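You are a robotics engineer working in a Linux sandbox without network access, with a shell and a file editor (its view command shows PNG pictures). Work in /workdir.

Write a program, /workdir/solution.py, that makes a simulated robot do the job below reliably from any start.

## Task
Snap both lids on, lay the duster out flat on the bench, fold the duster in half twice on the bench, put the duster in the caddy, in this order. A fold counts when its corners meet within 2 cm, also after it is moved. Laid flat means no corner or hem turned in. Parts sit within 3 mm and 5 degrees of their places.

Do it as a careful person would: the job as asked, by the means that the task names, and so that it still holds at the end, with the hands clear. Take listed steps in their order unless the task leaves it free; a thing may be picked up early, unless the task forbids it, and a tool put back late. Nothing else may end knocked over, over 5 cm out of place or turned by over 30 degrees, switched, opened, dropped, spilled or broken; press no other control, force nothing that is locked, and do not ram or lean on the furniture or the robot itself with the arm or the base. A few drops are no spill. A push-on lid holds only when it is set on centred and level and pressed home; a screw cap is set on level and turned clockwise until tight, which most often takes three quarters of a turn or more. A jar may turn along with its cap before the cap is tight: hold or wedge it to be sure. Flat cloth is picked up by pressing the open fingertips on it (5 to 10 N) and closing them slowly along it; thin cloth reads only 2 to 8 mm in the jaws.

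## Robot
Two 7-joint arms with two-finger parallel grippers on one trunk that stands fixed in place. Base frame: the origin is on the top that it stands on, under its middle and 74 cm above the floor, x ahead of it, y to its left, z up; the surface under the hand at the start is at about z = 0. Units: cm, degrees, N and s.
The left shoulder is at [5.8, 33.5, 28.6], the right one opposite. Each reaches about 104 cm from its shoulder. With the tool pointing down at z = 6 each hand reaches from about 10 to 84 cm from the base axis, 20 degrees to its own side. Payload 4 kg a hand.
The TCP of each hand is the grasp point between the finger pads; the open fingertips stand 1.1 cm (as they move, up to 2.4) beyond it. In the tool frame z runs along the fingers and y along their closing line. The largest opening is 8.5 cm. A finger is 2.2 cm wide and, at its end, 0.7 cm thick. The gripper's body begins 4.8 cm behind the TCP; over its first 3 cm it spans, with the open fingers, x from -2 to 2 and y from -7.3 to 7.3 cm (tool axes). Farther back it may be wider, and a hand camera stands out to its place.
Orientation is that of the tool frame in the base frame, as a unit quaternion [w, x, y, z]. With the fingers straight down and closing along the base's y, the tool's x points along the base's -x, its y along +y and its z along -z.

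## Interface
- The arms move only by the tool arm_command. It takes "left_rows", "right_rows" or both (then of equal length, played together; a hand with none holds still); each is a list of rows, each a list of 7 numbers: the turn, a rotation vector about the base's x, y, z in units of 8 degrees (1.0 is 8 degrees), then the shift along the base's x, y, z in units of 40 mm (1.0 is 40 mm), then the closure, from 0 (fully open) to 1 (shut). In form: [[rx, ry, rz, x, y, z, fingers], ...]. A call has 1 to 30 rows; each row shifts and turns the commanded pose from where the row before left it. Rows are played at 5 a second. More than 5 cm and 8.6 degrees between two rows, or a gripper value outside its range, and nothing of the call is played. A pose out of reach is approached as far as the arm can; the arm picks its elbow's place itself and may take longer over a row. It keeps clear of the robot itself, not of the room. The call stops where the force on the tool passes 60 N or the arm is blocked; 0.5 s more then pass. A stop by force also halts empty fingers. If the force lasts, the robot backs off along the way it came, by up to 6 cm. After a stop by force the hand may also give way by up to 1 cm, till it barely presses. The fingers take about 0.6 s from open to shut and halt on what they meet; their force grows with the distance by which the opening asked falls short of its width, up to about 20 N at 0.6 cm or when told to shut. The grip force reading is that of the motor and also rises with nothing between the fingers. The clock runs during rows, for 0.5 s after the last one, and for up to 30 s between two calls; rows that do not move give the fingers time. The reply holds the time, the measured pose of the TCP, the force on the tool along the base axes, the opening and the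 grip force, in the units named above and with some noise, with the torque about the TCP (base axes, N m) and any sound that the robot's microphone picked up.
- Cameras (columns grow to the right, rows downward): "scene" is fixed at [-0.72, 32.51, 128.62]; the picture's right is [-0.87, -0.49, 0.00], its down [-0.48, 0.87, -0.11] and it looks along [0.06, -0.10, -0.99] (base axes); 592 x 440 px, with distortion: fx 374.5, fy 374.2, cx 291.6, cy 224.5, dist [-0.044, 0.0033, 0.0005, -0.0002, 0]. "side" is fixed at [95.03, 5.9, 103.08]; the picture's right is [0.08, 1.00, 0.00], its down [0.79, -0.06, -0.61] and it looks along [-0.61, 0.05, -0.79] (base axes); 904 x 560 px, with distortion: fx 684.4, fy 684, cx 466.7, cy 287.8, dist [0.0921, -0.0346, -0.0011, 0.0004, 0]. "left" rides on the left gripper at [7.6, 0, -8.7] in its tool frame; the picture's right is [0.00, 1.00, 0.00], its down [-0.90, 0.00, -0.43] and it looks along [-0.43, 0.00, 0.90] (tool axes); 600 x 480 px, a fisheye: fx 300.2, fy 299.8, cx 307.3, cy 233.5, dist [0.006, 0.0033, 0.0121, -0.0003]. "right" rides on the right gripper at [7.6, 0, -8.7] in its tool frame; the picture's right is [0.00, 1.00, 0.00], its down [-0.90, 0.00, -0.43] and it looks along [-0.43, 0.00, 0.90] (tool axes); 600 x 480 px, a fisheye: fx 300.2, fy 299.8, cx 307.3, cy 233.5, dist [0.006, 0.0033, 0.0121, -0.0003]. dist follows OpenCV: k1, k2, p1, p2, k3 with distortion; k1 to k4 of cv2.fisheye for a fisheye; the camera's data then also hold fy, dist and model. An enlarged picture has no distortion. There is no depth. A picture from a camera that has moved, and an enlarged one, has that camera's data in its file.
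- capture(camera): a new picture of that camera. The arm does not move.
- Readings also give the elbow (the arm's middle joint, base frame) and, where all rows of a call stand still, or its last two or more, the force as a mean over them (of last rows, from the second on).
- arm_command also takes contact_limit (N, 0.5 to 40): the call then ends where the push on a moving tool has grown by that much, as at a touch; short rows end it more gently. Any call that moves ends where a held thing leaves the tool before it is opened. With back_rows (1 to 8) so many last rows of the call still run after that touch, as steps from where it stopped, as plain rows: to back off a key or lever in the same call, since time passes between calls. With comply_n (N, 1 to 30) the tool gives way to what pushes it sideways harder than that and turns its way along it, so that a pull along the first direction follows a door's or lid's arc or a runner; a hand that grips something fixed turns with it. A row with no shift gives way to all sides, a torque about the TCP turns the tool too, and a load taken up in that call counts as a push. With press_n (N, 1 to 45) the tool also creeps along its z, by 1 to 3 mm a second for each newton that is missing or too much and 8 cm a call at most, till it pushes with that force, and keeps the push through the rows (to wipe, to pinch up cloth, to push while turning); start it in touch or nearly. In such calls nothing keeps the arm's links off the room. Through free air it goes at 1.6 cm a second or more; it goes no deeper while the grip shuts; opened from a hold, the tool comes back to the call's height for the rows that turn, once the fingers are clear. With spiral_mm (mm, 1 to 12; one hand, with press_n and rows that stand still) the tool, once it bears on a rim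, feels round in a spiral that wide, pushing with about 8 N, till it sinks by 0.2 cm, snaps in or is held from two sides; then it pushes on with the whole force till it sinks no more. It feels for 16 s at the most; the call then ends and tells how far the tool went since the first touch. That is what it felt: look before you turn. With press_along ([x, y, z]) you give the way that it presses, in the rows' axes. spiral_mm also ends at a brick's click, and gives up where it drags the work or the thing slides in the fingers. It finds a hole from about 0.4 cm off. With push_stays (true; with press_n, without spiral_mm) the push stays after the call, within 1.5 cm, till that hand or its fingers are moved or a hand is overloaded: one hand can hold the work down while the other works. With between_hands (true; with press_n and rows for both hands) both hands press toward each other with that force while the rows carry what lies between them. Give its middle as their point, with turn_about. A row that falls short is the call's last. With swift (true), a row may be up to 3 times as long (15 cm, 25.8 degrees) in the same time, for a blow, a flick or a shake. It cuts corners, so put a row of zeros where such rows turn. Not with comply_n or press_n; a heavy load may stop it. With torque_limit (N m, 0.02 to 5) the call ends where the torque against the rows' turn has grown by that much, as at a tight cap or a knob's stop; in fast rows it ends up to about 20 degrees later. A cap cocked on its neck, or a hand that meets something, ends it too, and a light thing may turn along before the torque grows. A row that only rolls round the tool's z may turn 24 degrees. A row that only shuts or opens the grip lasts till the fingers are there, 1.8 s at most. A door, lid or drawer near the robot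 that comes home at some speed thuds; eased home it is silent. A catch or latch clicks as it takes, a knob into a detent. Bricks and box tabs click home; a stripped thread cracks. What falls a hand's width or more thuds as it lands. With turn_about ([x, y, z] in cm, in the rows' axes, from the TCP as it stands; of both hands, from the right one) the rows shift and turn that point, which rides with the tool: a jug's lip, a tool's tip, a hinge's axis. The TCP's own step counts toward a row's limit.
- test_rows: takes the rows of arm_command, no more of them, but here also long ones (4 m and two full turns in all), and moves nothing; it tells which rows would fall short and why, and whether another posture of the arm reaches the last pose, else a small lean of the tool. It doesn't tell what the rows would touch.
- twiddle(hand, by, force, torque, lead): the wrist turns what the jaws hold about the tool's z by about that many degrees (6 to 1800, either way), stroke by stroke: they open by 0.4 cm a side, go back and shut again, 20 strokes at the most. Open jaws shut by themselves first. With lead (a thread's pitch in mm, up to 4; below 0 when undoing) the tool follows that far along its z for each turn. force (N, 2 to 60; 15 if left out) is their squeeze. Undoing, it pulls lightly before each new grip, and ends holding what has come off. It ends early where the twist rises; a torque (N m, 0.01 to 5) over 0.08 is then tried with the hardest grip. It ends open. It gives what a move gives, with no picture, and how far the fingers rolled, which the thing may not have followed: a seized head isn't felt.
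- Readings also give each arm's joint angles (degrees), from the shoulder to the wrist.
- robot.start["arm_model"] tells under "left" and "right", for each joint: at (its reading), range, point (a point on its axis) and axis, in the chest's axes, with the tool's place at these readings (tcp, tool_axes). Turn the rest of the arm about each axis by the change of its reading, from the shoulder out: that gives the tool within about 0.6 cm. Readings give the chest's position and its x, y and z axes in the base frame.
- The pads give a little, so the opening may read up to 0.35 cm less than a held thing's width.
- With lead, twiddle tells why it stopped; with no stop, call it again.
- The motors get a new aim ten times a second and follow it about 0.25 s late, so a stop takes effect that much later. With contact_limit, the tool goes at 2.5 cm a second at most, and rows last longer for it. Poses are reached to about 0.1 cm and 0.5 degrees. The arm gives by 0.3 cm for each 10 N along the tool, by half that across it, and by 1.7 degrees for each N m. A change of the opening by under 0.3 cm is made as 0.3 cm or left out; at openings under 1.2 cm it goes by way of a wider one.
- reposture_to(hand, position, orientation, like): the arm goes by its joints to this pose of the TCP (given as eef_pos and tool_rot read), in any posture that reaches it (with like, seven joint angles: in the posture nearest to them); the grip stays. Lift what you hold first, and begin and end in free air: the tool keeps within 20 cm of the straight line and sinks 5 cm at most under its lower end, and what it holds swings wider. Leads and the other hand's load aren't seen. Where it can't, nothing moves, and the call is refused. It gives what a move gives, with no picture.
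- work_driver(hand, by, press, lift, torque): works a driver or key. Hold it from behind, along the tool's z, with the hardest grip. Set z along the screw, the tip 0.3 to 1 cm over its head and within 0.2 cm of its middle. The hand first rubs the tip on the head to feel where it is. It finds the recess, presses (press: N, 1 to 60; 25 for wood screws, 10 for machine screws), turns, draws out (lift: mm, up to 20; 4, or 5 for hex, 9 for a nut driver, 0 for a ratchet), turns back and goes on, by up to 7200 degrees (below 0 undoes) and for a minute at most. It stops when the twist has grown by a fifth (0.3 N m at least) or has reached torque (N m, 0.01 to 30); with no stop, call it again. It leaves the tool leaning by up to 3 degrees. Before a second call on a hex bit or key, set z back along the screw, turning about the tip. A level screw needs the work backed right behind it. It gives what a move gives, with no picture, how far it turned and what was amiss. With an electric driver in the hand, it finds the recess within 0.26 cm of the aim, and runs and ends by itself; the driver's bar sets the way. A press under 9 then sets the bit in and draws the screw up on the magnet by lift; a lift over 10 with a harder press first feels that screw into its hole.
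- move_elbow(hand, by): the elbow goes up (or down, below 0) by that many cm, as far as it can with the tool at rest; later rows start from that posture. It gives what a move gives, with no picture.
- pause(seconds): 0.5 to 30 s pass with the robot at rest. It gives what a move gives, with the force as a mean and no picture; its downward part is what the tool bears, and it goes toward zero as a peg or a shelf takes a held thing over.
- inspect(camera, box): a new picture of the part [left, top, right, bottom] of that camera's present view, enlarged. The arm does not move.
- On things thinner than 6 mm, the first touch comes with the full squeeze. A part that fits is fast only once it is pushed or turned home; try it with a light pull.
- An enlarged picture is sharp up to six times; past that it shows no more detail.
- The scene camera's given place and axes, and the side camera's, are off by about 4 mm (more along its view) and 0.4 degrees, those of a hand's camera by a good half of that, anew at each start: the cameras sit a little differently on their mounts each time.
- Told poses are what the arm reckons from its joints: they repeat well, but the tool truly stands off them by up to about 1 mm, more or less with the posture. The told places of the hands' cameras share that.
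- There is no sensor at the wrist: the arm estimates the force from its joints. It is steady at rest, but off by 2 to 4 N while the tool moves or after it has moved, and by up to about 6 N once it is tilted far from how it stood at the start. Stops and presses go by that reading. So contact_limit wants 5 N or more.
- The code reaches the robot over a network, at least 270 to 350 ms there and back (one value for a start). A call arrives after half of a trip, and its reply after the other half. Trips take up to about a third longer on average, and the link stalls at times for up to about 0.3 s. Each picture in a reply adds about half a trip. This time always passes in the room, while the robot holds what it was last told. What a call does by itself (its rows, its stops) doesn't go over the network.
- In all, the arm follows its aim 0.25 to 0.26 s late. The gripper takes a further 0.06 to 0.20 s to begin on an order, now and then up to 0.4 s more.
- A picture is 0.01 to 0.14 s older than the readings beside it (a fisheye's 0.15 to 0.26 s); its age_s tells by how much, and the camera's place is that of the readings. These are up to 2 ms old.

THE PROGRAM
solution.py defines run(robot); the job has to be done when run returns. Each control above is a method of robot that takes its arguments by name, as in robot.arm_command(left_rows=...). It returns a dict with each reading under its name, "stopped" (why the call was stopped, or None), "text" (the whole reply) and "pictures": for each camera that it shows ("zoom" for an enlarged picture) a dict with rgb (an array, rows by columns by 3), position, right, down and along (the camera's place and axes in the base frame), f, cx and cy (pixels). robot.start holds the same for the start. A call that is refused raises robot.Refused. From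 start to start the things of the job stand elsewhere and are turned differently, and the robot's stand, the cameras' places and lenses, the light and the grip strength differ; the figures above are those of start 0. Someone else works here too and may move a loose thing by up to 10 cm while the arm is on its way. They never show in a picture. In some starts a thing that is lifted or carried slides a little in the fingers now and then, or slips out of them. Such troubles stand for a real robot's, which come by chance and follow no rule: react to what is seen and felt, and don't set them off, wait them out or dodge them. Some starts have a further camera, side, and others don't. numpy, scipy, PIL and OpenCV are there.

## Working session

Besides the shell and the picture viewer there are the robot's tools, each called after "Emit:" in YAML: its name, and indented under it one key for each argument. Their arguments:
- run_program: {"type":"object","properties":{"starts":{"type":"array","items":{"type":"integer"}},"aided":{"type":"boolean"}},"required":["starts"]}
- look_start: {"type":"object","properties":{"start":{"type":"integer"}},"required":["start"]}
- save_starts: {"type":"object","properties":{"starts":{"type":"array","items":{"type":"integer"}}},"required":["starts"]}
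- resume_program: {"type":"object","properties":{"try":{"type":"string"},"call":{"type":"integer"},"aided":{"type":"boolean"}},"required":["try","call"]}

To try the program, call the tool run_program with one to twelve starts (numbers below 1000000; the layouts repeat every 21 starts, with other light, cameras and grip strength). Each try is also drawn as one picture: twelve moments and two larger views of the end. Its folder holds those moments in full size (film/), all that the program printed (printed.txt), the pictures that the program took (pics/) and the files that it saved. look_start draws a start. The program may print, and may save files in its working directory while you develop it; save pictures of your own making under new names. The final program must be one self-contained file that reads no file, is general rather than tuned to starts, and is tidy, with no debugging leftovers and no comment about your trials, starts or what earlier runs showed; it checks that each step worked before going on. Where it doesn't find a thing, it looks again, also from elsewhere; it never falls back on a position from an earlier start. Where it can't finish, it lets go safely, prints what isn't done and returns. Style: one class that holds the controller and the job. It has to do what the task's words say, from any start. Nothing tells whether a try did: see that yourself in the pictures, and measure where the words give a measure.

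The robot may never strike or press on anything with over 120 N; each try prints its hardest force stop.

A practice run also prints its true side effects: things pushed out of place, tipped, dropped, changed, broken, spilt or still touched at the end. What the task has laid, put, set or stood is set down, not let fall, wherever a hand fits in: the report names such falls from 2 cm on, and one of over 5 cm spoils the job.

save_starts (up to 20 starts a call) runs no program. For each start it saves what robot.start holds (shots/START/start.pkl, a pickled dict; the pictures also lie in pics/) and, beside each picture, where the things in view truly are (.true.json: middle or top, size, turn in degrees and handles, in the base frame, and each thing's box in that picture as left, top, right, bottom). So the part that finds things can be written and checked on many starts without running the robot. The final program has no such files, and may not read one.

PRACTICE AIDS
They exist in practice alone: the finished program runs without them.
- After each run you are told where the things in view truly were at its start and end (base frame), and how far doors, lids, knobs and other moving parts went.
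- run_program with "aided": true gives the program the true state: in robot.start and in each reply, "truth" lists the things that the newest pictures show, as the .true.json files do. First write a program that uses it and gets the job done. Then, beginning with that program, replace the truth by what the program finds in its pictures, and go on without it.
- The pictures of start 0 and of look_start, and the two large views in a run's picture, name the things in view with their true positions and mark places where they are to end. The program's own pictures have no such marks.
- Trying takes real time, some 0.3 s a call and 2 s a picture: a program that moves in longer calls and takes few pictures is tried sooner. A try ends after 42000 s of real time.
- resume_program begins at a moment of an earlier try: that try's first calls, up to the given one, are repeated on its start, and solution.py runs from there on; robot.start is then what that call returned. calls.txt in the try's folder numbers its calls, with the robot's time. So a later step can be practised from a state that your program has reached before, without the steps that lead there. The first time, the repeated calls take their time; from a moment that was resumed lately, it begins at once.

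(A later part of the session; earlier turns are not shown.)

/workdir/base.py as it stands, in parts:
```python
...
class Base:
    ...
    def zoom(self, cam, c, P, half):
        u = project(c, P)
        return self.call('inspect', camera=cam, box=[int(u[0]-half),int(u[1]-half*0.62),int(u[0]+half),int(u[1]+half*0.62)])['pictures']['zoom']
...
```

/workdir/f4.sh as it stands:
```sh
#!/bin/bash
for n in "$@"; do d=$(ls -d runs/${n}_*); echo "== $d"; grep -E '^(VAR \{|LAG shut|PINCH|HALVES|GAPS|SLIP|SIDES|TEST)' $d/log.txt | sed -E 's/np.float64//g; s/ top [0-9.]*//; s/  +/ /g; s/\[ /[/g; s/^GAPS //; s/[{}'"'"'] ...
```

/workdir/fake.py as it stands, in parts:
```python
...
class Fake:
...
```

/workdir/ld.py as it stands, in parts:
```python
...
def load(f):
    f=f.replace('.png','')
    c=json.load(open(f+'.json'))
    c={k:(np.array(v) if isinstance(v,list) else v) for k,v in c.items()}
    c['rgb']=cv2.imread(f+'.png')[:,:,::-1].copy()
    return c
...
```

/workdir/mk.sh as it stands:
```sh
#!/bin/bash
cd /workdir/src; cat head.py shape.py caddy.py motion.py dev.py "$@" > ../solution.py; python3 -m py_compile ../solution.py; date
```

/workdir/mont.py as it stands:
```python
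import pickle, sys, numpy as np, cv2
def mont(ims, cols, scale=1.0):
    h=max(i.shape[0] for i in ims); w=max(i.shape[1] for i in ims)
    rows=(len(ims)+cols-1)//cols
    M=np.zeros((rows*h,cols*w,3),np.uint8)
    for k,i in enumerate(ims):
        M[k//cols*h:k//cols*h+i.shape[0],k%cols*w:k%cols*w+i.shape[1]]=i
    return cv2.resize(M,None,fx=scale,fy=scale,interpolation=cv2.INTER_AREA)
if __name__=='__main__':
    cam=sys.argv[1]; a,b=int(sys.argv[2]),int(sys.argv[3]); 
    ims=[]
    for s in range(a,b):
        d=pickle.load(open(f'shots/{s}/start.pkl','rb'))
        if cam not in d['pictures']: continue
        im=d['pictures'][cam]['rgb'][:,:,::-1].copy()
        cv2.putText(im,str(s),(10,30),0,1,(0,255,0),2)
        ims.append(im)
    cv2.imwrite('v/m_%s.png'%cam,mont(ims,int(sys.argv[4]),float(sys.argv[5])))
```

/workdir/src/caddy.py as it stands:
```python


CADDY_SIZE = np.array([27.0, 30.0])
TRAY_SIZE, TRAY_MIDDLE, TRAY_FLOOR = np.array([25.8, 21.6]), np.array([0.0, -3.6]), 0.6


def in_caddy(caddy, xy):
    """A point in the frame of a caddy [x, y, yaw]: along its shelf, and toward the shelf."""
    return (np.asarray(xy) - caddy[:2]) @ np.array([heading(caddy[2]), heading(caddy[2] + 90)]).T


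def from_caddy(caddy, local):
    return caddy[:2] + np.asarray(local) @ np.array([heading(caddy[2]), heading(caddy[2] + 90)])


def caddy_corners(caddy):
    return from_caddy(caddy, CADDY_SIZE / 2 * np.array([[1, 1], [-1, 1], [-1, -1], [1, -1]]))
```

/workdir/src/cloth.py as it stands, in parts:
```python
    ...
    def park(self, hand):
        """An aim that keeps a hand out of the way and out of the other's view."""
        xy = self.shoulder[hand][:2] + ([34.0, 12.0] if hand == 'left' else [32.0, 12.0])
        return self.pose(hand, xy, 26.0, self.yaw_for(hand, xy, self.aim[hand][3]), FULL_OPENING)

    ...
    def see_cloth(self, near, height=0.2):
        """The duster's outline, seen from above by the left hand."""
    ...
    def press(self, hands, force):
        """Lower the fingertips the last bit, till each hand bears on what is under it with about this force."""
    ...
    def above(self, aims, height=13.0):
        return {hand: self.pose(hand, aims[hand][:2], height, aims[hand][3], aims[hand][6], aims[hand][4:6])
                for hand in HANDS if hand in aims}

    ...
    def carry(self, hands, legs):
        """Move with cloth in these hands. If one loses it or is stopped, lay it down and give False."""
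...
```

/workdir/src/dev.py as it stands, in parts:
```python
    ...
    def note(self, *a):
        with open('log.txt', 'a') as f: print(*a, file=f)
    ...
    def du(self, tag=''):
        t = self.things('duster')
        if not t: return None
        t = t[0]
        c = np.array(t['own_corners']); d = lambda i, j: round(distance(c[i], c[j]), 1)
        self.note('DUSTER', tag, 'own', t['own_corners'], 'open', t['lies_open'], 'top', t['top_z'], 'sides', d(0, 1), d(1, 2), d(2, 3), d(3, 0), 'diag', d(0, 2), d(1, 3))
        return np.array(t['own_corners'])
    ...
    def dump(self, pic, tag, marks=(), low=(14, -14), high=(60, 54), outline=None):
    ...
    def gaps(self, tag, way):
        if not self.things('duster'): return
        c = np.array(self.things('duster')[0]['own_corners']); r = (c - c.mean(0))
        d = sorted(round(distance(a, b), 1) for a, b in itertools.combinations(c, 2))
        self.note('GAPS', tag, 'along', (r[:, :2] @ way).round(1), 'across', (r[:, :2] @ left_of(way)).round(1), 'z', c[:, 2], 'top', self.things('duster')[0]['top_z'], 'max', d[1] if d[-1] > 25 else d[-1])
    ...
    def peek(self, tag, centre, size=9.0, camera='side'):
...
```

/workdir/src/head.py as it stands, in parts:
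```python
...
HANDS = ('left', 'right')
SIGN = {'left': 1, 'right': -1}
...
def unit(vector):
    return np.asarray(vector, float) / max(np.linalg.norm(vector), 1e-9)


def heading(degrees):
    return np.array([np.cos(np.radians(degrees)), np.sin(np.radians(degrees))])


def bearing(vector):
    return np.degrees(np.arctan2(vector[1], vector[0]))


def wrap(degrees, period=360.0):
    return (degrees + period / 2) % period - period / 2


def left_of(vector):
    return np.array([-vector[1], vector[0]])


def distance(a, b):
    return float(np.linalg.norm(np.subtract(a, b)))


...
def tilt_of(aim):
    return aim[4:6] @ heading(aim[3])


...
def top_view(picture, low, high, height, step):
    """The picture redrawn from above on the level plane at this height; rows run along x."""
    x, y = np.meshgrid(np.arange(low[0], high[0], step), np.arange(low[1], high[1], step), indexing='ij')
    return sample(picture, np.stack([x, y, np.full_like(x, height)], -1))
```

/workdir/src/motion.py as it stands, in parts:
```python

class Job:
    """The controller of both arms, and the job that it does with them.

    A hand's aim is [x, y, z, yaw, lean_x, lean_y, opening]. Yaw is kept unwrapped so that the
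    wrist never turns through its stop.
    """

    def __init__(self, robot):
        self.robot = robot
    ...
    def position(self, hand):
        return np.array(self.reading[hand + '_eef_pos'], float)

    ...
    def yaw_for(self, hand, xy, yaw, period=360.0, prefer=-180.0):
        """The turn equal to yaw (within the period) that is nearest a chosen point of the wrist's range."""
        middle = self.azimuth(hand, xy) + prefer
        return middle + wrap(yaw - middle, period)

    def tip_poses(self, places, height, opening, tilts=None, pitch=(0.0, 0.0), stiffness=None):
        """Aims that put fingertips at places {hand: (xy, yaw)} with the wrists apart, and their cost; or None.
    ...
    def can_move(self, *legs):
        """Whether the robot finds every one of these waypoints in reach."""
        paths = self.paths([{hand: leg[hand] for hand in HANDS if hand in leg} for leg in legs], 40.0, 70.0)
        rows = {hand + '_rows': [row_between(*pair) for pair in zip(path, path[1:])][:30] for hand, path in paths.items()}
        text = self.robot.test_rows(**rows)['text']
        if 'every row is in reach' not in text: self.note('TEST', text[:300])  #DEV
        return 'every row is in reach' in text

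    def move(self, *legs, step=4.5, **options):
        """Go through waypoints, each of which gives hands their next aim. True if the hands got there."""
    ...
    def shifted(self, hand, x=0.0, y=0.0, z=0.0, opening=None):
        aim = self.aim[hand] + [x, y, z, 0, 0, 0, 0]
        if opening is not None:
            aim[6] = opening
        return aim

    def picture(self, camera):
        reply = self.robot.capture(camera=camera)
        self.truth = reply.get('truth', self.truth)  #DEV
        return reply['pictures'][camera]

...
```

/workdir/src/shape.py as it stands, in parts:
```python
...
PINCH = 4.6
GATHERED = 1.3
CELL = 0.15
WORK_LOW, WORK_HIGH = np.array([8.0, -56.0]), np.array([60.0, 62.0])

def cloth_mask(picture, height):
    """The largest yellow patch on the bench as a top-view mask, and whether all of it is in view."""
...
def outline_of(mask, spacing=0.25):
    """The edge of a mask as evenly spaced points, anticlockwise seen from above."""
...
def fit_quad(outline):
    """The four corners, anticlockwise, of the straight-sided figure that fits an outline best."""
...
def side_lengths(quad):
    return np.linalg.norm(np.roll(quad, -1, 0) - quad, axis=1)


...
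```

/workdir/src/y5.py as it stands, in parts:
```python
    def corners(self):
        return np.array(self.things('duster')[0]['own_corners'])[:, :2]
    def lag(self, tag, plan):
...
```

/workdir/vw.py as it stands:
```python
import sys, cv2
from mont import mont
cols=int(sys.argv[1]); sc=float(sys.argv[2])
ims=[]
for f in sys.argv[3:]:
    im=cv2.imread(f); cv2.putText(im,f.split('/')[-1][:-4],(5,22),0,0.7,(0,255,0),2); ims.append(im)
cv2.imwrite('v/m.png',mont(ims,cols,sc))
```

```bash
cd /workdir; ./f4.sh 052; python3 vw.py 3 1.0 runs/052_start0/p*.png
```

```text
== runs/052_start0
VAR first: True, bias: 0.4
PINCH left: (0, 0.25, 20.1), right: (0, 0.29, 3.1)
HALVES [13.9 -13.9 -13.2 14.1]
hang along [0.9 0.5 -1.3 -0.2] across [16. 15.2 -15.6 -15.5] z [2.1 2.2 2.7 2. ] max 1.3
fold1 along [-0.1 -0.2 0.4 -0.1] across [16.1 15.4 -15.8 -15.7] z [0.1 0.2 0.4 0.1] max 0.8
SIDES [15.82 31.02 15.41 31.46] clock 270.9
LAG shut [-1.9 -2.1 1.9 1.8] [0.76, 0.47] [7, 7]
PINCH left: (4, 0.43, 19.6), right: (12, 0.43, 19.8)
HALVES [13.6 12.1 -13.9 -13.8]
hang along [0.2 0.4 -0.9 0.1] across [-0. 0.5 -0.4 0.1] z [1.8 4.2 2.4 1.9] max 2.5
fold2 along [-1. 2.8 -0.8 -1. ] across [-0. 0.3 -0.3 0.1] z [0.1 1.2 0.7 0.3] max 4.0
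```

View /workdir/v/m.png

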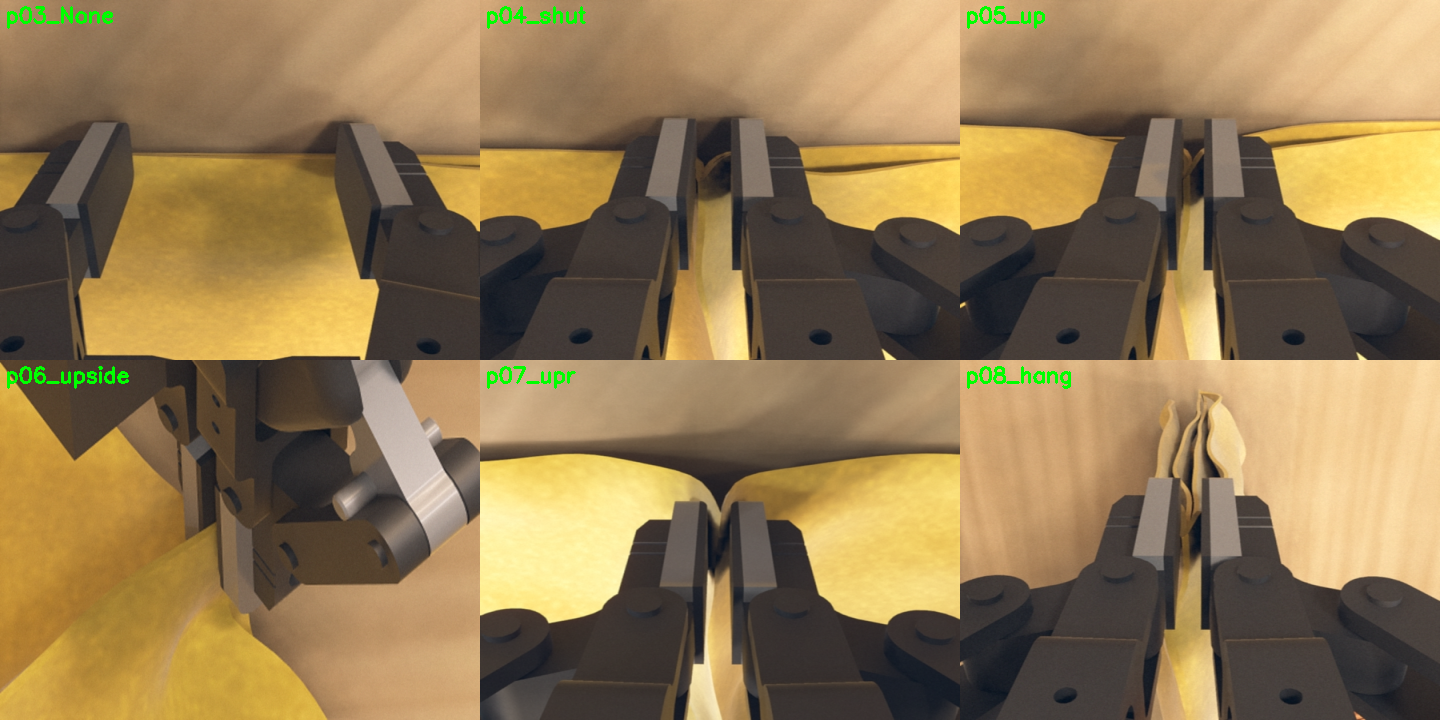

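```bash
cd /workdir; ls runs/052_start0/pics | tr '\n' ' '; python3 - <<'E'
import cv2,glob,pickle,numpy as np
exec(open('src/head.py').read().split('class Job')[0])
fs=sorted(glob.glob('runs/052_start0/pics/*zoom.png'))
a=cv2.imread(fs[-1])[0:300,150:450]; a=cv2.resize(a,None,fx=2,fy=2,interpolation=cv2.INTER_CUBIC)
out=[a]
for f in ('v02_plan','v09_fold2'):
    d=pickle.load(open(f'runs/052_start0/{f}.pkl','rb'))
    c=np.array(d['truth'][0]['centre'][:2]); r=19 if 'plan' in f else 11
    col,_=top_view(d['pic'],c-r,c+r,0.4,r/300)
    im=np.ascontiguousarray(((col-60)*1.6).clip(0,255).astype(np.uint8)[:600,:600,::-1])
    for k,p in enumerate(d['truth'][0]['own_corners']):
        q=(np.array(p[:2])-(c-r))/(r/300); cv2.putText(im,str(k),(int(q[1]),int(q[0])),0,0.6,(255,0,0),2)
    out.append(im)
cv2.imwrite('v/m.png',np.hstack(out))
E
```

```text
113_left.json 113_left.png 128_left.json 128_left.png 135_left.json 135_left.png 136_zoom.json 136_zoom.png 138_left.json 138_left.png 139_zoom.json 139_zoom.png 141_left.json 141_left.png 142_zoom.json 142_zoom.png 143_side.json 143_side.png 144_zoom.json 144_zoom.png 145_right.json 145_right.png 146_zoom.json 146_zoom.png 149_left.json 149_left.png 150_zoom.json 150_zoom.png 156_left.json 156_left.png 
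```

View /workdir/v/m.png

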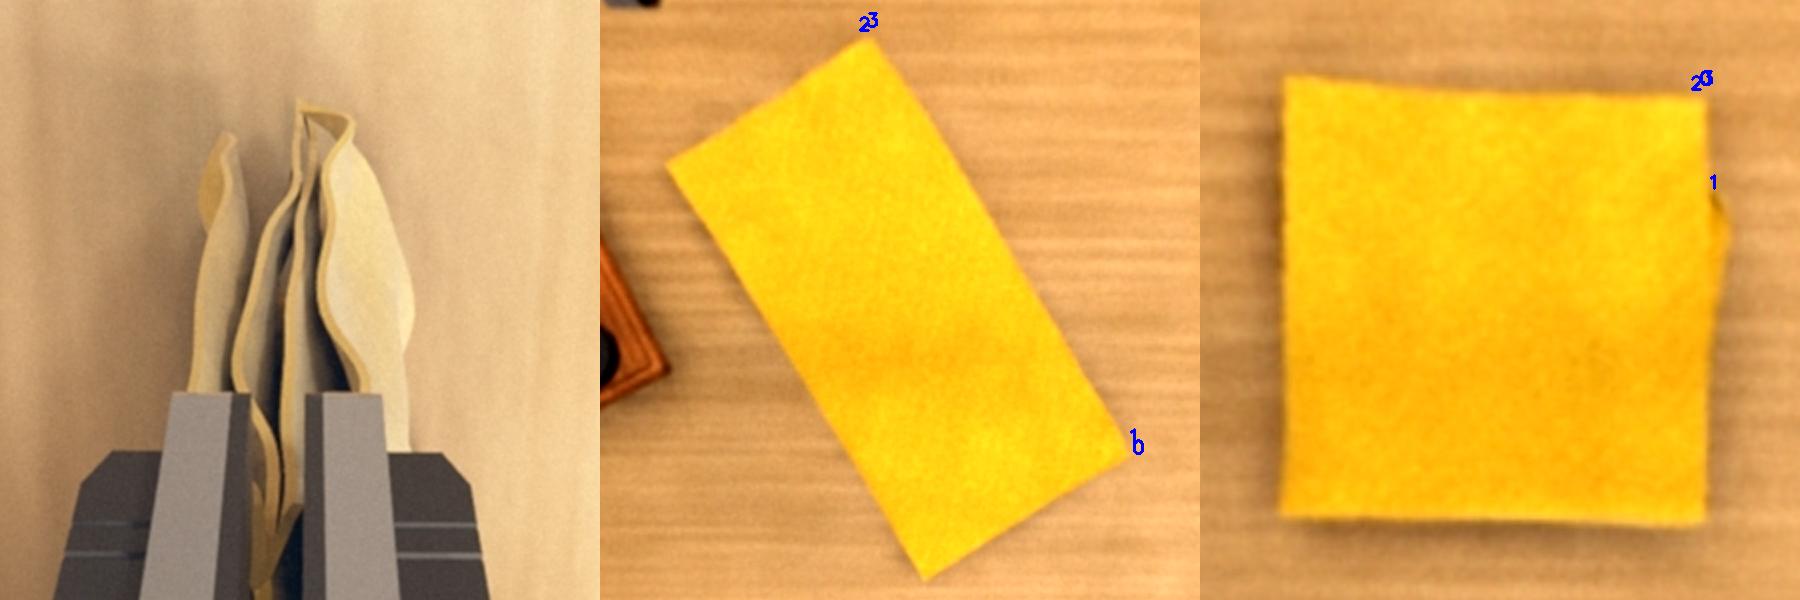

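```bash
cd /workdir; cat > src/edge.py <<'E'

    # ------------------------------------------------------------------ taking cloth by its faces

    def slide(self, spots, pivot, goal, turn, yaws, opening):
        """Slide the duster with fingertips pressed on it at spots, so that a pivot on it goes to a goal as it turns."""
        legs = []
        for done in np.linspace(0, 1, 5 + int(abs(turn) / 10)):
            spin = np.array([heading(turn * done), heading(turn * done + 90)])
            places = {hand: (pivot + (goal - pivot) * done + (spot - pivot) @ spin, yaws[hand] + turn * done) for hand, spot in spots.items()}
            legs.append(self.tip_poses(places, 0.7, opening, stiffness=30.0))
        if None in legs or not self.can_move(self.above(legs[0]), *legs):
            return False
        idle = {hand: self.park(hand) for hand in HANDS if hand not in spots}
        if not self.move({**idle, **self.above(legs[0], 20.0)}, self.above(legs[0], 9.0), {**legs[0], 'step': 3.0}):
            return False
        self.press(list(spots), 5.0)
        sunk = {hand: self.aim[hand] - legs[0][hand] for hand in spots}
        slid = [{hand: leg[hand] + sunk[hand] for hand in spots} for leg in legs[1:]]
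        return self.move(*slid, {'rows': 1}, {hand: slid[-1][hand] + [0, 0, 2.5, 0, 0, 0, 0] for hand in spots}, step=1.2)

    def scoop_legs(self, ys, pitch, wide=7.0):
        """Legs that bring one finger of each hand up under cloth that juts over the bench's edge, and shut on it."""
        sine, cosine = np.sin(np.radians(pitch)), np.cos(np.radians(pitch))
        yaws = {hand: self.yaw_for(hand, [self.front_edge, y], -90 * SIGN[hand]) for hand, y in ys.items()}
        stages = [(4.5, wide, 6.0), (4.5, wide, 0.0)] + [(0.3 + self.var['out'] * opening / wide, opening, 0.0) for opening in np.arange(wide, -0.1, -0.5)]
        legs = []
        for out, opening, rise in stages:
            x = self.front_edge + out - opening / 2 * cosine + 0.5 * sine
            aims = self.tip_poses({hand: (np.array([x, y]), yaws[hand]) for hand, y in ys.items()}, self.var['low'] + rise - (0.75 + opening) * sine,
                                  opening, {hand: tilt_of(legs[-1][hand]) for hand in ys} if legs else None, (pitch, 0.0))
            if aims is None:
                return None
            legs.append({**aims, 'step': 2.0})
        return legs
E
cat > src/y6.py <<'E'

    var = dict(out=1.1, low=0.5)
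    def work(self):
        import os
        n = int(os.path.basename(os.getcwd())[:3])
        V = dict(over=2.2, pitch=28.0, peek=True, inset=1.5, depth=1.9, apex=11.0, yc=5.0)
        V.update(VARS[n]); self.note('VAR', VARS[n]); self.var.update(V)
        self.truth = self.robot.start['truth']
        self.caddy = np.array([35., -25, 0]); self.front_edge = 55.5
        quad = fit_quad(self.see_cloth(np.array([37., 10]), 0.3))
        middles = (quad + np.roll(quad, -1, 0)) / 2
        far, near = max(zip(middles, np.roll(middles, 2, 0)), key=lambda p: distance(*p) + 0.1 * (p[0][0] - p[1][0]))
        axis = unit(far - near)
        spots = {'left': far - 3.5 * axis, 'right': near + 3.0 * axis}
        yaws = {h: self.yaw_for(h, spots[h], bearing(axis), 180) for h in HANDS}
        self.note('VAR slide', self.slide(spots, far, np.array([self.front_edge + V['over'], V['yc']]), -bearing(axis), yaws, 8.0))
        self.outline = self.see_cloth(np.array([42., V['yc']]), 0.3); self.du('slid'); self.dump(self.seen, 'slid', outline=self.outline)
        quad = fit_quad(self.outline); self.note('SIDES', quad.round(1).tolist())
        quad = quad[np.argsort(quad[:, 0])]
        nears, fars = (dict(zip(HANDS, q[np.argsort(-q[:, 1])])) for q in (quad[:2], quad[2:]))
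        legs = self.scoop_legs({h: fars[h][1] - SIGN[h] * V['inset'] for h in HANDS}, V['pitch'])
        self.note('VAR tilts', [round(tilt_of(legs[-1][h])) for h in HANDS], self.can_move(*legs[:3], legs[-1]))
        self.move(self.above(legs[0], 20.0), *legs[:3])
        if V['peek']: self.peek('under', self.position('left') - [0, 0, 1.5], 5.5, 'left')
        self.move(*legs[3:10])
        if V['peek']: self.peek('half', self.position('left') - [0, 0, 1.5], 5.5, 'left')
        self.move(*legs[10:], {'rows': 2})
        self.du('shut'); self.note('PINCH', [self.opening(h) for h in HANDS])
        if V['peek']: self.peek('shut', self.position('left') - [0, 0, 1.5], 5.5, 'left'); self.peek('shutr', self.position('right') - [0, 0, 1.5], 5.5, 'right')
        tilts = {h: tilt_of(legs[-1][h]) for h in HANDS}
        starts = {h: np.array([self.front_edge + 0.5, fars[h][1] - SIGN[h] * V['inset']]) for h in HANDS}
        ends = {h: nears[h] + [V['depth'], -SIGN[h] * V['inset']] for h in HANDS}
        path = []
        for done, height, pitch in ((0.03, 2.0, 25), (0.2, 6.5, 15), (0.4, V['apex'], 5), (0.6, V['apex'], -5), (0.85, 4.5, -15), (0.95, 1.6, -20), (1.0, 0.6, -20)):
            aims = self.tip_poses({h: (starts[h] + (ends[h] - starts[h]) * done, self.aim[h][3]) for h in HANDS}, height, 0.0, None, (pitch, 0.0), 1.0)
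            path.append({**aims, 'step': 2.0})
        self.note('VAR end lean', [path[-1][h][4:6].round() for h in HANDS])
        self.move(*path, {'rows': 1}); self.gaps('held', heading(180))
        if V['peek']: self.peek('held', self.position('left') - [0, 0, 1.5], 5.5, 'left')
        self.move({**{h: self.shifted(h, x=0.5, z=0.4, opening=1.6) for h in HANDS}, 'rows': 3}, {'rows': 1})
        self.move({**{h: self.shifted(h, x=-3.5, z=0.3) for h in HANDS}, 'step': 1.0})
        self.gaps('fold2', heading(180))
        self.outline = self.see_cloth(np.array([36., V['yc']]), 0.5); self.dump(self.seen, 'fold2', outline=self.outline)

VARS = {53: dict()}

def run(robot):
    try:
        Job(robot).work()
    except RuntimeError as error:
        print(error)
E
./mk.sh cloth.py edge.py y6.py; cat fake.py | head -60; ls runs/046_start13/*.pkl
```

```text
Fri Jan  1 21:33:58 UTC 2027
"""Kinematic stand-in used to catch slips of the pen before a real run."""
import pickle, sys, os, glob, numpy as np, importlib.util
from scipy.spatial.transform import Rotation as R
class Fake:
    class Refused(Exception): pass
    def __init__(s, start, pkls):
        s.start = pickle.load(open(f'/workdir/shots/{start}/start.pkl','rb')); s.r = dict(s.start); s.pk = pkls; s.k = 0
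        s.r['clock']=0
        import json; t=json.load(open(f'/workdir/shots/{start}/pics/000_scene.true.json')); s.start['truth']=t if isinstance(t,list) else t['things']
    def arm_command(s, left_rows=None, right_rows=None, **o):
        r = s.r = dict(s.r); r['stopped']=None; r['text']=''
        for h, rows in (('left',left_rows),('right',right_rows)):
            if not rows: continue
            assert 0<len(rows)<=30
            w,x,y,z=r[h+'_tool_rot']; q=R.from_quat([x,y,z,w]); p=np.array(r[h+'_eef_pos'],float)
            for row in rows:
                assert np.linalg.norm(row[:3])*8<=8.6 and np.linalg.norm(row[3:6])*4<=5.0 and 0<=row[6]<=1,row
                q=R.from_rotvec(np.array(row[:3])*8,degrees=True)*q; p=p+4*np.array(row[3:6])
            x,y,z,w=q.as_quat(); r[h+'_tool_rot']=[w,x,y,z]; r[h+'_eef_pos']=p.tolist()
            wd=r[h+'_gripper_width']=round(max(0.5,(1-rows[-1][6])*8.53),2); r[h+'_grip_force']=20
            r[h+'_contact_force']=[0,0,max(0,32*(np.sqrt(5.715**2-(wd/2-.6)**2)-3.305+0.12-p[2]))]
        r['clock']=round(r['clock']+0.85+0.2*len(left_rows or right_rows),1)
        return r
    def test_rows(s, **k): return {'text':'every row is in reach'}
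    def reposture_to(s, **k): return s.r
    def capture(s, camera):
        if camera=='side': return {'pictures':{'side':s.start['pictures']['side']}}
        d=pickle.load(open(s.pk[min(s.k,len(s.pk)-1)],'rb')); s.k+=1
        return {'pictures':{camera:d['pic']},'truth':d['truth']}
    def inspect(s, camera, box): return {'pictures':{'zoom':s.start['pictures']['scene']}}
if __name__=='__main__':
    pk=[os.path.abspath(p) for p in sys.argv[2:]]
    d='/tmp/fk/'+os.environ.get('N','000'); os.makedirs(d,exist_ok=True); os.chdir(d); [os.remove(f) for f in glob.glob('*')]
    sp=importlib.util.spec_from_file_location('sol','/workdir/solution.py'); m=importlib.util.module_from_spec(sp); sp.loader.exec_module(m)
    m.run(Fake(int(sys.argv[1]),pk))
runs/046_start13/v01_plan.pkl
```

```bash
cd /workdir; N=053 python3 fake.py 13 runs/046_start13/v01_plan.pkl runs/046_start13/v01_plan.pkl 2>&1 | tail -5; cut -c1-170 /tmp/fk/053/log.txt | head -30; python3 - <<'E'
import json,glob,numpy as np
exec(open('src/head.py').read().split('class Job')[0]); exec(open('src/caddy.py').read())
for s in range(21):
    T=[]
    for f in glob.glob(f'shots/{s}/pics/*.true.json'): T+=json.load(open(f))['things']
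    t=[t for t in T if t['name']=='caddy' and 'top' in t][0]
    c=np.array([*(t['top'][:2] + 3.6 * heading(t['yaw'] + 270)), wrap(t['yaw'] + 180)])
    k=caddy_corners(c); i=k[:,1].argmax()
    b=[t for t in T if t['name']=='bench'][0]
    print(s,c.round(0),k[i].round(0),b['top'][:2],end=' | ')
E
```

```text
    ~~~~~~~~~~~~~~~^^
  File "/workdir/solution.py", line 1027, in work
    self.note('VAR tilts', [round(tilt_of(legs[-1][h])) for h in HANDS], self.can_move(*legs[:3], legs[-1]))
                                          ~~~~^^^^
TypeError: 'NoneType' object is not subscriptable
VAR {}
REPOSTURE left [-52.0, 36.2, -86.5, 98.1, 36.6, 81.3, 140.0] clock: 0.0
left_eef_pos: [43.64, 32.41, 27.62]
left_tool_rot: [0.0, 0.0, 1.0, 0.0]
left_contact_force: [0.0, 0.0, 0.0]
left_ft_torque: [0.0, 0.0, 0.0]
left_gripper_width: 8.51
left_grip_force: 0.1
lef
  . t=5.8 (0s) L [37.5, 10.0, 35.0] y-180 l0 F[0, 0, 0] w8.53 g20 R [38.0, -21.0, 26.0] y0 l0 F[0, 0, 0] w8.53 g20 
  . t=11.6 (0s) L [46.0, 19.6, 2.0] y-148 l0 F[0, 0, 0] w8.0 g20 R [24.9, 6.3, 2.0] y-148 l0 F[0, 0, 0] w8.0 g20 
  . t=12.6 (0s) L [46.0, 19.6, 1.6] y-148 l0 F[0, 0, 0] w8.0 g20 R [24.9, 6.3, 1.6] y-148 l0 F[0, 0, 0] w8.0 g20 
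  . t=13.6 (0s) L [46.0, 19.6, 1.2] y-148 l0 F[0, 0, 7] w8.0 g20 R [24.9, 6.3, 1.2] y-148 l0 F[0, 0, 7] w8.0 g20 
  . t=14.6 (0s) L [46.0, 19.6, 1.3] y-148 l0 F[0, 0, 4] w8.0 g20 R [24.9, 6.3, 1.3] y-148 l0 F[0, 0, 4] w8.0 g20 
  . t=19.6 (0s) L [54.2, 5.0, 3.8] y-180 l0 F[0, 0, 0] w8.0 g20 R [29.2, 5.0, 3.8] y-180 l0 F[0, 0, 0] w8.0 g20 
VAR slide True
REPOSTURE left [-52.0, 36.2, -86.5, 98.1, 36.6, 81.3, 140.0] 
  . t=22.9 (0s) L [42.5, 5.0, 35.0] y-180 l0 F[0, 0, 0] w8.53 g20 R [38.0, -21.0, 26.0] y-180 l0 F[0, 0, 0] w8.53 g20 
DUSTER slid own [[18.6, 10.6, 0.2], [18.4, 11.0, 0.4], [45.2, 27.8, 0.2], [44.9, 27.8, 0.1]] open 0.51 top 1.8 sides 0.5 31.6 0.3 31.4 diag 31.7 31.4
SIDES [[18.1, 11.0], [26.6, -1.7], [53.0, 14.9], [44.9, 28.1]]
0 [ 35. -26.  28.] [40. -6.] [16.5, 35.0] | 1 [ 40. -26.  89.] [ 25. -12.] [16.5, 25.0] | 2 [ 28. -17. -86.] [43. -3.] [16.5, 35.0] | 3 [ 29. -32.  97.] [ 43. -16.] [16.5, 25.0] | 4 [ 31. -25. -72.] [41. -8.] [16.5, 35.0] | 5 [ 29. -17. -92.] [15. -3.] [16.5, 35.0] | 6 [ 32. -20. -28.] [27. -0.] [16.5, 35.0] | 7 [ 32. -23.   7.] [44. -6.] [16.5, 35.0] | 8 [ 33. -27.  48.] [31. -7.] [16.5, 35.0] | 9 [ 36. -22.  16.] [44. -4.] [16.5, 35.0] | 10 [ 33. -19.  55.] [29.  0.] [16.5, 35.0] | 11 [ 31. -24. 171.] [20. -7.] [16.5, 35.0] | 12 [ 34. -23. 159.] [26. -4.] [16.5, 35.0] | 13 [ 31. -30. 165.] [ 22. -12.] [16.5, 25.0] | 14 [  33.  -35. -152.] [ 38. -15.] [16.5, 25.0] | 15 [ 32. -35.  78.] [ 20. -19.] [16.5, 25.0] | 16 [ 32. -13. 122.] [37.  7.] [16.5, 35.0] | 17 [ 33. -20.   4.] [45. -4.] [16.5, 35.0] | 18 [ 29. -35.   1.] [ 42. -20.] [16.5, 30.0] | 19 [ 39. -18.  82.] [26. -3.] [16.5, 35.0] | 20 [ 34. -20.  22.] [41. -1.] [16.5, 35.0] | 
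```

```bash
cd /workdir; cat > /tmp/r.py <<'E'
import sys; sys.path.insert(0,'/workdir')
import numpy as np, fake, solution as m
j=m.Job(fake.Fake(13,[])); j.front_edge=55.5
for p in (20,24,28,32):
    out=[]
    for yc in (0,4,8,12,16,20):
        l=j.scoop_legs({'left':yc+6.2,'right':yc-6.2},p)
        out.append(l and [round(m.tilt_of(l[-1][h])) for h in m.HANDS])
    print(p,out)
E
python3 /tmp/r.py
```

```text
20 [[-6, -6], [-6, -6], [-6, -6], [-6, -6], [0, -12], [0, -18]]
24 [[-6, -6], [-6, -6], [-6, -6], [0, -12], [0, -18], [0, -26]]
28 [[-6, -6], [-6, -6], [0, -12], [0, -18], [0, -26], [0, -34]]
32 [[-8, -8], [0, -14], [0, -20], [0, -28], [0, -36], None]
```

Emit:
resume_program:
  try: "015_start13"
  call: 92
  aided: true

```text
start 13: the program ran to its end; ended at 297 s after 29 calls; force stops 0; side effects: none; picture: runs/053_start13/film.png
truly, at the start (base frame, cm): pot lid middle [38.2, -43.3, 3.0], turned 165.0 degrees; pot lid middle [17.8, -37.7, 3.0], turned 165.0 degrees; duster middle [23.6, -5.3, 2.1], its own corners [[27.3, 0.0, 0.1], [33.7, -6.8, 0.1], [17.6, -1.9, 1.5], [13.8, -1.8, 0.1]], 19% lying open; bench top [16.5, 25.0, 0.0], turned -90.0 degrees; caddy top [31.8, -26.4, 0.6], turned -15.0 degrees; caddy middle [30.9, -29.9, 2.3], turned 165.0 degrees; yellow plug middle [35.8, 65.5, 2.1], turned 90.0 degrees
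truly, at the end (base frame, cm): pot lid middle [38.2, -43.3, 3.0], turned 165.0 degrees; pot lid middle [17.8, -37.7, 3.0], turned 165.0 degrees; duster middle [33.2, 5.0, 0.4], its own corners [[27.0, 11.6, 0.1], [26.9, 12.0, 0.3], [23.6, 11.9, 0.1], [25.0, 12.3, 0.2]], 29% lying open; bench top [16.5, 25.0, 0.0], turned -90.0 degrees; caddy top [31.8, -26.4, 0.6], turned -15.0 degrees; caddy middle [30.9, -29.9, 2.3], turned 165.0 degrees
```

```bash
cd /workdir; grep -vE '^  \.' runs/053_start13/log.txt | cut -c1-200; python3 vw.py 4 0.9 runs/053_start13/[pv]0*.png
```

```text
VAR {}
REPOSTURE left [-31.6, 11.2, -14.3, 103.7, 3.0, 65.8, 16.9] clock: 244.2
left_eef_pos: [40.01, 45.02, 25.95]
left_tool_rot: [0.001, 1.0, -0.005, -0.003]
left_contact_force: [-0.3, -1.3, -0.1]
left_ft_torque: [0.13, -0.17, -0.11]
left_gripper_width: 8.51
left_g
VAR slide True
DUSTER slid own [[26.0, 12.1, 0.2], [26.1, 12.5, 0.3], [57.7, 12.5, 0.1], [57.5, 12.6, 0.0]] open 0.51 top 1.8 sides 0.4 31.6 0.2 31.5 diag 31.7 31.4
SIDES [[25.9, 12.6], [26.2, -2.6], [57.4, -2.6], [57.7, 12.9]]
VAR tilts [-6, -6] True
DUSTER shut own [[28.0, 11.6, 0.2], [28.3, 12.1, 0.3], [57.3, 12.5, 3.8], [57.0, 12.6, 2.8]] open 0.48 top 3.9 sides 0.6 29.2 1.0 29.1 diag 29.5 28.8
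PINCH [0.35, 0.24]
VAR end lean [array([-14.,   2.]), array([-23.,  -8.])]
GAPS held along [ 0.1  0.2 -0.  -0.3] across [ 0.2 -0.1  0.  -0.2] z [0.1 0.3 4.3 3.5] top 4.3 max 4.2
GAPS fold2 along [-1.1 -1.   1.6  0.7] across [ 0.3 -0.1  0.4 -0.4] z [0.1 0.3 2.6 1.6] top 2.6 max 3.7
```

View /workdir/v/m.png

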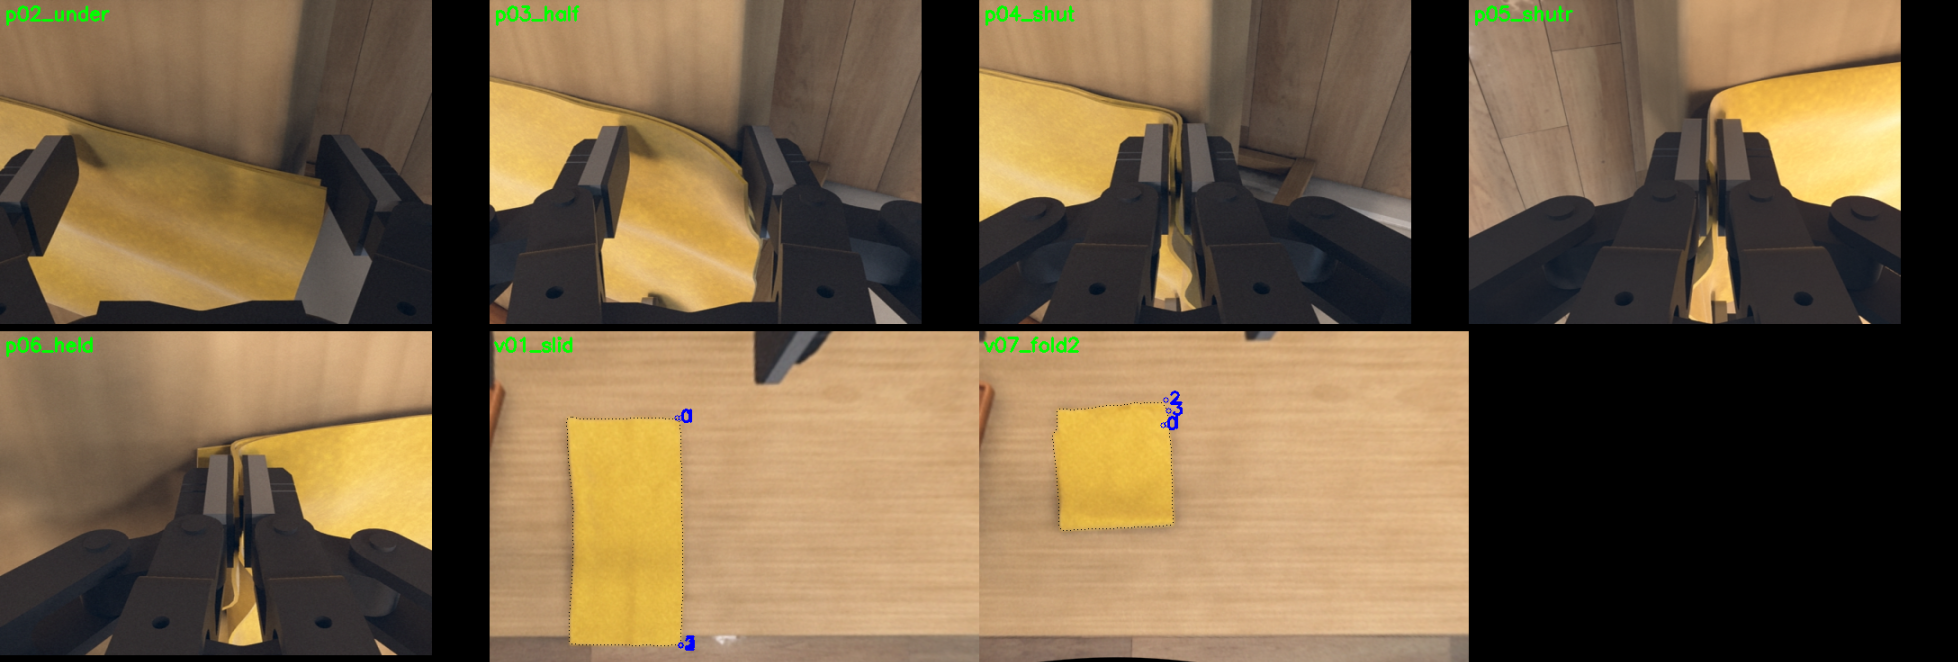

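```bash
cd /workdir; python3 - <<'E'
s=open('src/edge.py').read()
s=s[:s.index("    def scoop_legs")]+'''    def scoop_legs(self, ys):
        """Legs that bring one finger of each hand up under cloth that juts over the bench's edge, and shut on it."""
        sine, cosine, wide = np.sin(np.radians(SCOOP_PITCH)), np.cos(np.radians(SCOOP_PITCH)), self.var['wide']
        yaws = {hand: self.yaw_for(hand, [self.front_edge, y], -90 * SIGN[hand]) for hand, y in ys.items()}
        stages = [(4.2, wide, 6.0), (4.2, wide, 0.0)] + [(0.3 + self.var['out'] * share, wide * share, 0.0) for share in np.linspace(1, 0, 13)]
        legs = []
        for out, opening, rise in stages:
            x = self.front_edge + out - opening / 2 * cosine + 0.5 * sine
            aims = self.tip_poses({hand: (np.array([x, y]), yaws[hand]) for hand, y in ys.items()}, 0.5 + rise - (0.75 + opening) * sine,
                                  opening, {hand: tilt_of(legs[-1][hand]) for hand in ys} if legs else None, (SCOOP_PITCH, 0.0))
            if aims is None:
                return None
            legs.append({**aims, 'step': 2.0 if len(legs) < 2 else 0.8})
        return legs

    def held_at(self, spots, height, pitch, step=1.5):
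        """A leg that brings the shut fingertips to spots at a height, with the wrists pitched toward +x; or None."""
        aims = self.tip_poses({hand: (spots[hand], self.aim[hand][3]) for hand in HANDS}, height, 0.0, None, (pitch, 0.0), 1.0)
        return aims and {**aims, 'step': step}

    def lower_corner(self, hand, guess, height):
        """Where the corner that a hand is about to cover lies, as that hand's camera shows it."""
        view = self.picture(hand)
        mask, _ = cloth_mask(view, height)
        self.dump(view, 'corner', low=guess - 10, high=guess + 10, outline=None if mask is None else outline_of(mask))  #DEV
        if mask is None:
            return guess
        offsets = (np.argwhere(mask) * CELL + WORK_LOW - guess) * [1, -SIGN[hand]]
        end = offsets[(np.abs(offsets[:, 0]) < 4) & (np.abs(offsets[:, 1] - 2.5) < 1), 0]
        if len(end) < 30:
            return guess
        along = np.percentile(end, 2)
        side = offsets[(np.abs(offsets[:, 0] - along - 1.5) < 0.7) & (np.abs(offsets[:, 1]) < 3), 1]
        return guess + [along, -SIGN[hand] * np.percentile(side, 2)] if len(side) > 30 else guess

    def fold_over(self, quad, layers):
        """Take the end of the duster that juts over the edge, and lay it on the other end. True if that was done."""
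        V = self.var  #DEV
        quad = quad[np.argsort(quad[:, 0])]
        nears, fars = (dict(zip(HANDS, pair[np.argsort(-pair[:, 1])])) for pair in (quad[:2], quad[2:]))
        legs = self.scoop_legs({hand: fars[hand][1] - SIGN[hand] * INSET for hand in HANDS})
        if not legs or not self.move(self.above(legs[0], 20.0), *legs, {'rows': 2}):
            return False
        self.du('shut'); self.note('PINCH', [self.opening(h) for h in HANDS])  #DEV
        if V['peek']: self.peek('shut', self.position('left') - [0, 0, 1.5], 5.5, 'left')  #DEV
        starts = {hand: np.array([self.front_edge + 0.5, fars[hand][1] - SIGN[hand] * INSET]) for hand in HANDS}
        grips = {hand: np.array([V['depth'], -SIGN[hand] * INSET]) for hand in HANDS}
        arc = [self.held_at({hand: starts[hand] + (nears[hand] + grips[hand] - starts[hand]) * done for hand in HANDS}, height, pitch, V['step'])
               for done, height, pitch in V['arc']]
        if not self.carry(HANDS, arc + [{'rows': 2}]):
            return False
        self.du('before')  #DEV
        nears = {hand: self.lower_corner(hand, nears[hand], 0.1 * layers) for hand in HANDS}
        self.note('VAR nears', [nears[h].round(1) for h in HANDS])  #DEV
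        ends = {hand: nears[hand] + grips[hand] for hand in HANDS}
        if not self.carry(HANDS, [self.held_at(ends, 0.3 + 0.15 * layers, -20.0, 0.6), {'rows': 2}]):
            return False
        self.du('held')  #DEV
        if V['peek']: self.peek('held', self.position('left') - [0, 0, 1.5], 5.5, 'left')  #DEV
        self.move({**{hand: self.shifted(hand, x=0.6, z=0.3, opening=1.8) for hand in HANDS}, 'rows': 3}, {'rows': 2},
                  {**{hand: self.shifted(hand, x=-3.0, z=0.3, opening=1.8) for hand in HANDS}, 'step': 0.6})
        self.du('off')  #DEV
        return True
'''
open('src/edge.py','w').write(s)
s=open('src/shape.py').read()
s=s.replace("CELL = 0.15\n","SCOOP_PITCH, OVERHANG, INSET = 28.0, 2.2, 1.5\nCELL = 0.15\n")
open('src/shape.py','w').write(s)
E
cat > src/y6.py <<'E'

    var = dict(out=0.8, wide=5.0, peek=False, depth=1.9, step=1.2, yc=5.0, first=False,
               arc=((0.03, 2.0, 25), (0.2, 6.5, 15), (0.42, 12.0, 5), (0.55, 12.0, -5), (0.85, 4.0, -15)))
    def to_edge(self, outline, yc):
        quad = fit_quad(outline)
        middles = (quad + np.roll(quad, -1, 0)) / 2
        far, near = max(zip(middles, np.roll(middles, 2, 0)), key=lambda p: (distance(*p) > 25) * 100 + (p[0] - p[1]) @ heading(10))
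        axis = unit(far - near)
        if side_lengths(quad).min() < 22:
            spots = {'left': far - 3.5 * axis, 'right': near + 3.0 * axis}; opening = 8.0
        else:
            spots = {h: far - 4.5 * axis + SIGN[h] * 11 * left_of(axis) for h in HANDS}; opening = 8.0
        yaws = {h: self.yaw_for(h, spots[h], bearing(axis), 180, -180 + bearing(axis) / 2) for h in HANDS}
        self.note('VAR slide', self.slide(spots, far, np.array([self.front_edge + OVERHANG, yc]), -bearing(axis), yaws, opening))
        outline = self.see_cloth(np.array([42., yc]), 0.2); self.du('slid'); self.dump(self.seen, 'slid', outline=outline)
        self.note('SIDES', fit_quad(outline).round(1).tolist())
        return fit_quad(outline)
    def work(self):
        import os
        n = int(os.path.basename(os.getcwd())[:3])
        V = self.var; V.update(VARS[n]); self.note('VAR', VARS[n])
        self.truth = self.robot.start['truth']
        self.caddy = np.array([35., -25, 0]); self.front_edge = 55.5
        outline = self.see_cloth(np.array([37., 10]), 0.2)
        for layers in (1, 2)[not V['first']:]:
            quad = self.to_edge(outline, V['yc'] + 6 * (layers == 1))
            self.fold_over(quad, layers)
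            outline = self.see_cloth(np.array([36., V['yc']]), 0.3); self.dump(self.seen, f'fold{layers}', outline=outline)
            self.gaps(f'fold{layers}', heading(180)); self.note('SIDES', side_lengths(fit_quad(outline)).round(1))

VARS = {54: dict(first=True, peek=True)}

def run(robot):
    try:
        Job(robot).work()
    except RuntimeError as error:
        print(error)
E
./mk.sh cloth.py edge.py y6.py;  N=054 python3 fake.py 13 runs/049_start13/v01_plan.pkl  runs/049_start13/v01_plan.pkl runs/053_start13/v01_slid.pkl 2>&1 | tail -5; grep -v '^  \.' /tmp/fk/054/log.txt | grep -E '^(VAR|SIDES|GAPS)' | cut -c1-150
```

```text
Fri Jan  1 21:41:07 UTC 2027
VAR {'first': True, 'peek': True}
VAR slide True
SIDES [[23.1, 27.0], [23.2, -4.1], [54.5, -4.1], [54.5, 27.2]]
VAR nears [array([23.1, 27. ]), array([25.8, -3.4])]
GAPS fold1 along [ 15.8  15.7 -15.9 -15.7] across [ 0.3 -0.1 -0.1 -0.2] z [0.2 0.3 0.1 0. ] top 1.8 max 0.4
SIDES [15.2 31.2 15.5 31.7]
VAR slide True
SIDES [[25.9, 12.6], [26.2, -2.6], [57.4, -2.6], [57.7, 13.0]]
VAR nears [array([26. , 12.5]), array([26.2, -3.2])]
GAPS fold2 along [ 15.8  15.7 -15.9 -15.7] across [ 0.3 -0.1 -0.1 -0.2] z [0.2 0.3 0.1 0. ] top 1.8 max 0.4
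SIDES [15.2 31.2 15.5 31.7]
```

Emit:
resume_program:
  try: "014_start13"
  call: 75
  aided: true

```text
start 13: the program ran to its end; ended at 329 s after 46 calls; force stops 0; side effects: none; picture: runs/054_start13/film.png
truly, at the start (base frame, cm): pot lid middle [38.2, -43.3, 3.0], turned 165.0 degrees; pot lid middle [17.8, -37.7, 3.0], turned 165.0 degrees; duster middle [23.6, -5.3, 2.1], its own corners [[27.3, 0.0, 0.1], [33.7, -6.8, 0.1], [17.6, -1.9, 1.5], [13.8, -1.8, 0.1]], 19% lying open; bench top [16.5, 25.0, 0.0], turned -90.0 degrees; caddy top [31.8, -26.4, 0.6], turned -15.0 degrees; caddy middle [30.9, -29.9, 2.3], turned 165.0 degrees; yellow plug middle [35.8, 65.5, 2.1], turned 90.0 degrees
truly, at the end (base frame, cm): pot lid middle [38.2, -43.3, 3.0], turned 165.0 degrees; pot lid middle [17.8, -37.7, 3.0], turned 165.0 degrees; duster middle [35.6, 1.0, 0.8], its own corners [[26.3, 9.2, 0.8], [26.5, 9.7, 0.3], [32.0, 4.1, 1.0], [36.7, -1.3, 0.4]], 29% lying open; bench top [16.5, 25.0, 0.0], turned -90.0 degrees; caddy top [31.8, -26.4, 0.6], turned -15.0 degrees; caddy middle [30.9, -29.9, 2.3], turned 165.0 degrees
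```

```bash
cd /workdir; cat > f6.sh <<'E'
#!/bin/bash
for n in "$@"; do d=$(ls -d runs/${n}_*); echo "== $d"; grep -E '^(VAR|DUSTER|PINCH|GAPS|SLIP|SIDES|TEST|SPAN|SHAPE)' $d/log.txt | sed -E 's/np.float64//g; s/array//g; s/ top [0-9.]*//; s/ open [0-9.]* sides.*//; s/ own//; s/  +/ /g; s/\[ /[/g; s/^GAPS //; s/^DUSTER //; s/[{}'"'"',]//g' | cut -c1-150; done
E
chmod +x f6.sh; ./f6.sh 054; python3 vw.py 5 0.8 runs/054_start13/[pv]*.png
```

```text
== runs/054_start13
VAR first: True peek: True
VAR slide False
slid [[57.2 -4.5 0.1] [25.9 -4.3 0.5] [26.3 26.9 0.1] [57.5 26.8 -0.1]]
SIDES [[26.2 -4.4] [57.5 -4.4] [57.5 26.6] [26.2 26.8]]
shut [[57.2 -3.7 3.2] [28.0 -4.8 0.5] [27.7 26.6 0.1] [57.2 26.3 3.3]]
PINCH [0.15 0.24]
before [[31.5 -3.4 7.2] [28.0 -4.8 0.4] [27.7 26.6 0.1] [31.7 26.3 7.5]]
VAR nears [([28.  26.6]) ([22.4 -7.4])]
held [[23.6 -5.4 4.0] [21.0 -4.1 0.7] [28.2 26.6 0.1] [29.5 25.2 4.1]]
off [[20.7 -1.0 0.5] [21.2 -2.9 0.3] [27.9 27.4 0.1] [27.2 27.3 1.9]]
fold1 along [3.5 3. -3.7 -2.7] across [13.8 15.7 -14.6 -14.8] z [0.5 0.3 0.1 0.2] max 2.0
SIDES [15.6 31.7 14.9 31.3]
VAR slide True
slid [[27.8 13.1 0.7] [26.3 12.2 0.3] [57.7 13.4 -0.3] [57.9 14.1 -0.2]]
SIDES [[26.2 12.6] [26.8 -2.9] [58.7 -1.4] [57.8 13.7]]
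shut [[28.9 11.4 0.6] [27.4 10.5 0.3] [57.5 13.0 1.8] [57.7 13.4 2.5]]
PINCH [0.4 0.24]
before [[29.1 11.5 0.7] [27.7 10.8 0.3] [33.2 12.1 5.7] [32.9 12.6 6.1]]
VAR nears [([22.4 15.5]) ([23.  -5.9])]
SLIP [left right]
fold2 along [4.1 3.9 -1.6 -6.3] across [-3.8 -4.3 1.3 6.7] z [0.8 0.3 1. 0.4] max 15.0
SIDES [18.2 15.4 18.9 15.4]
```

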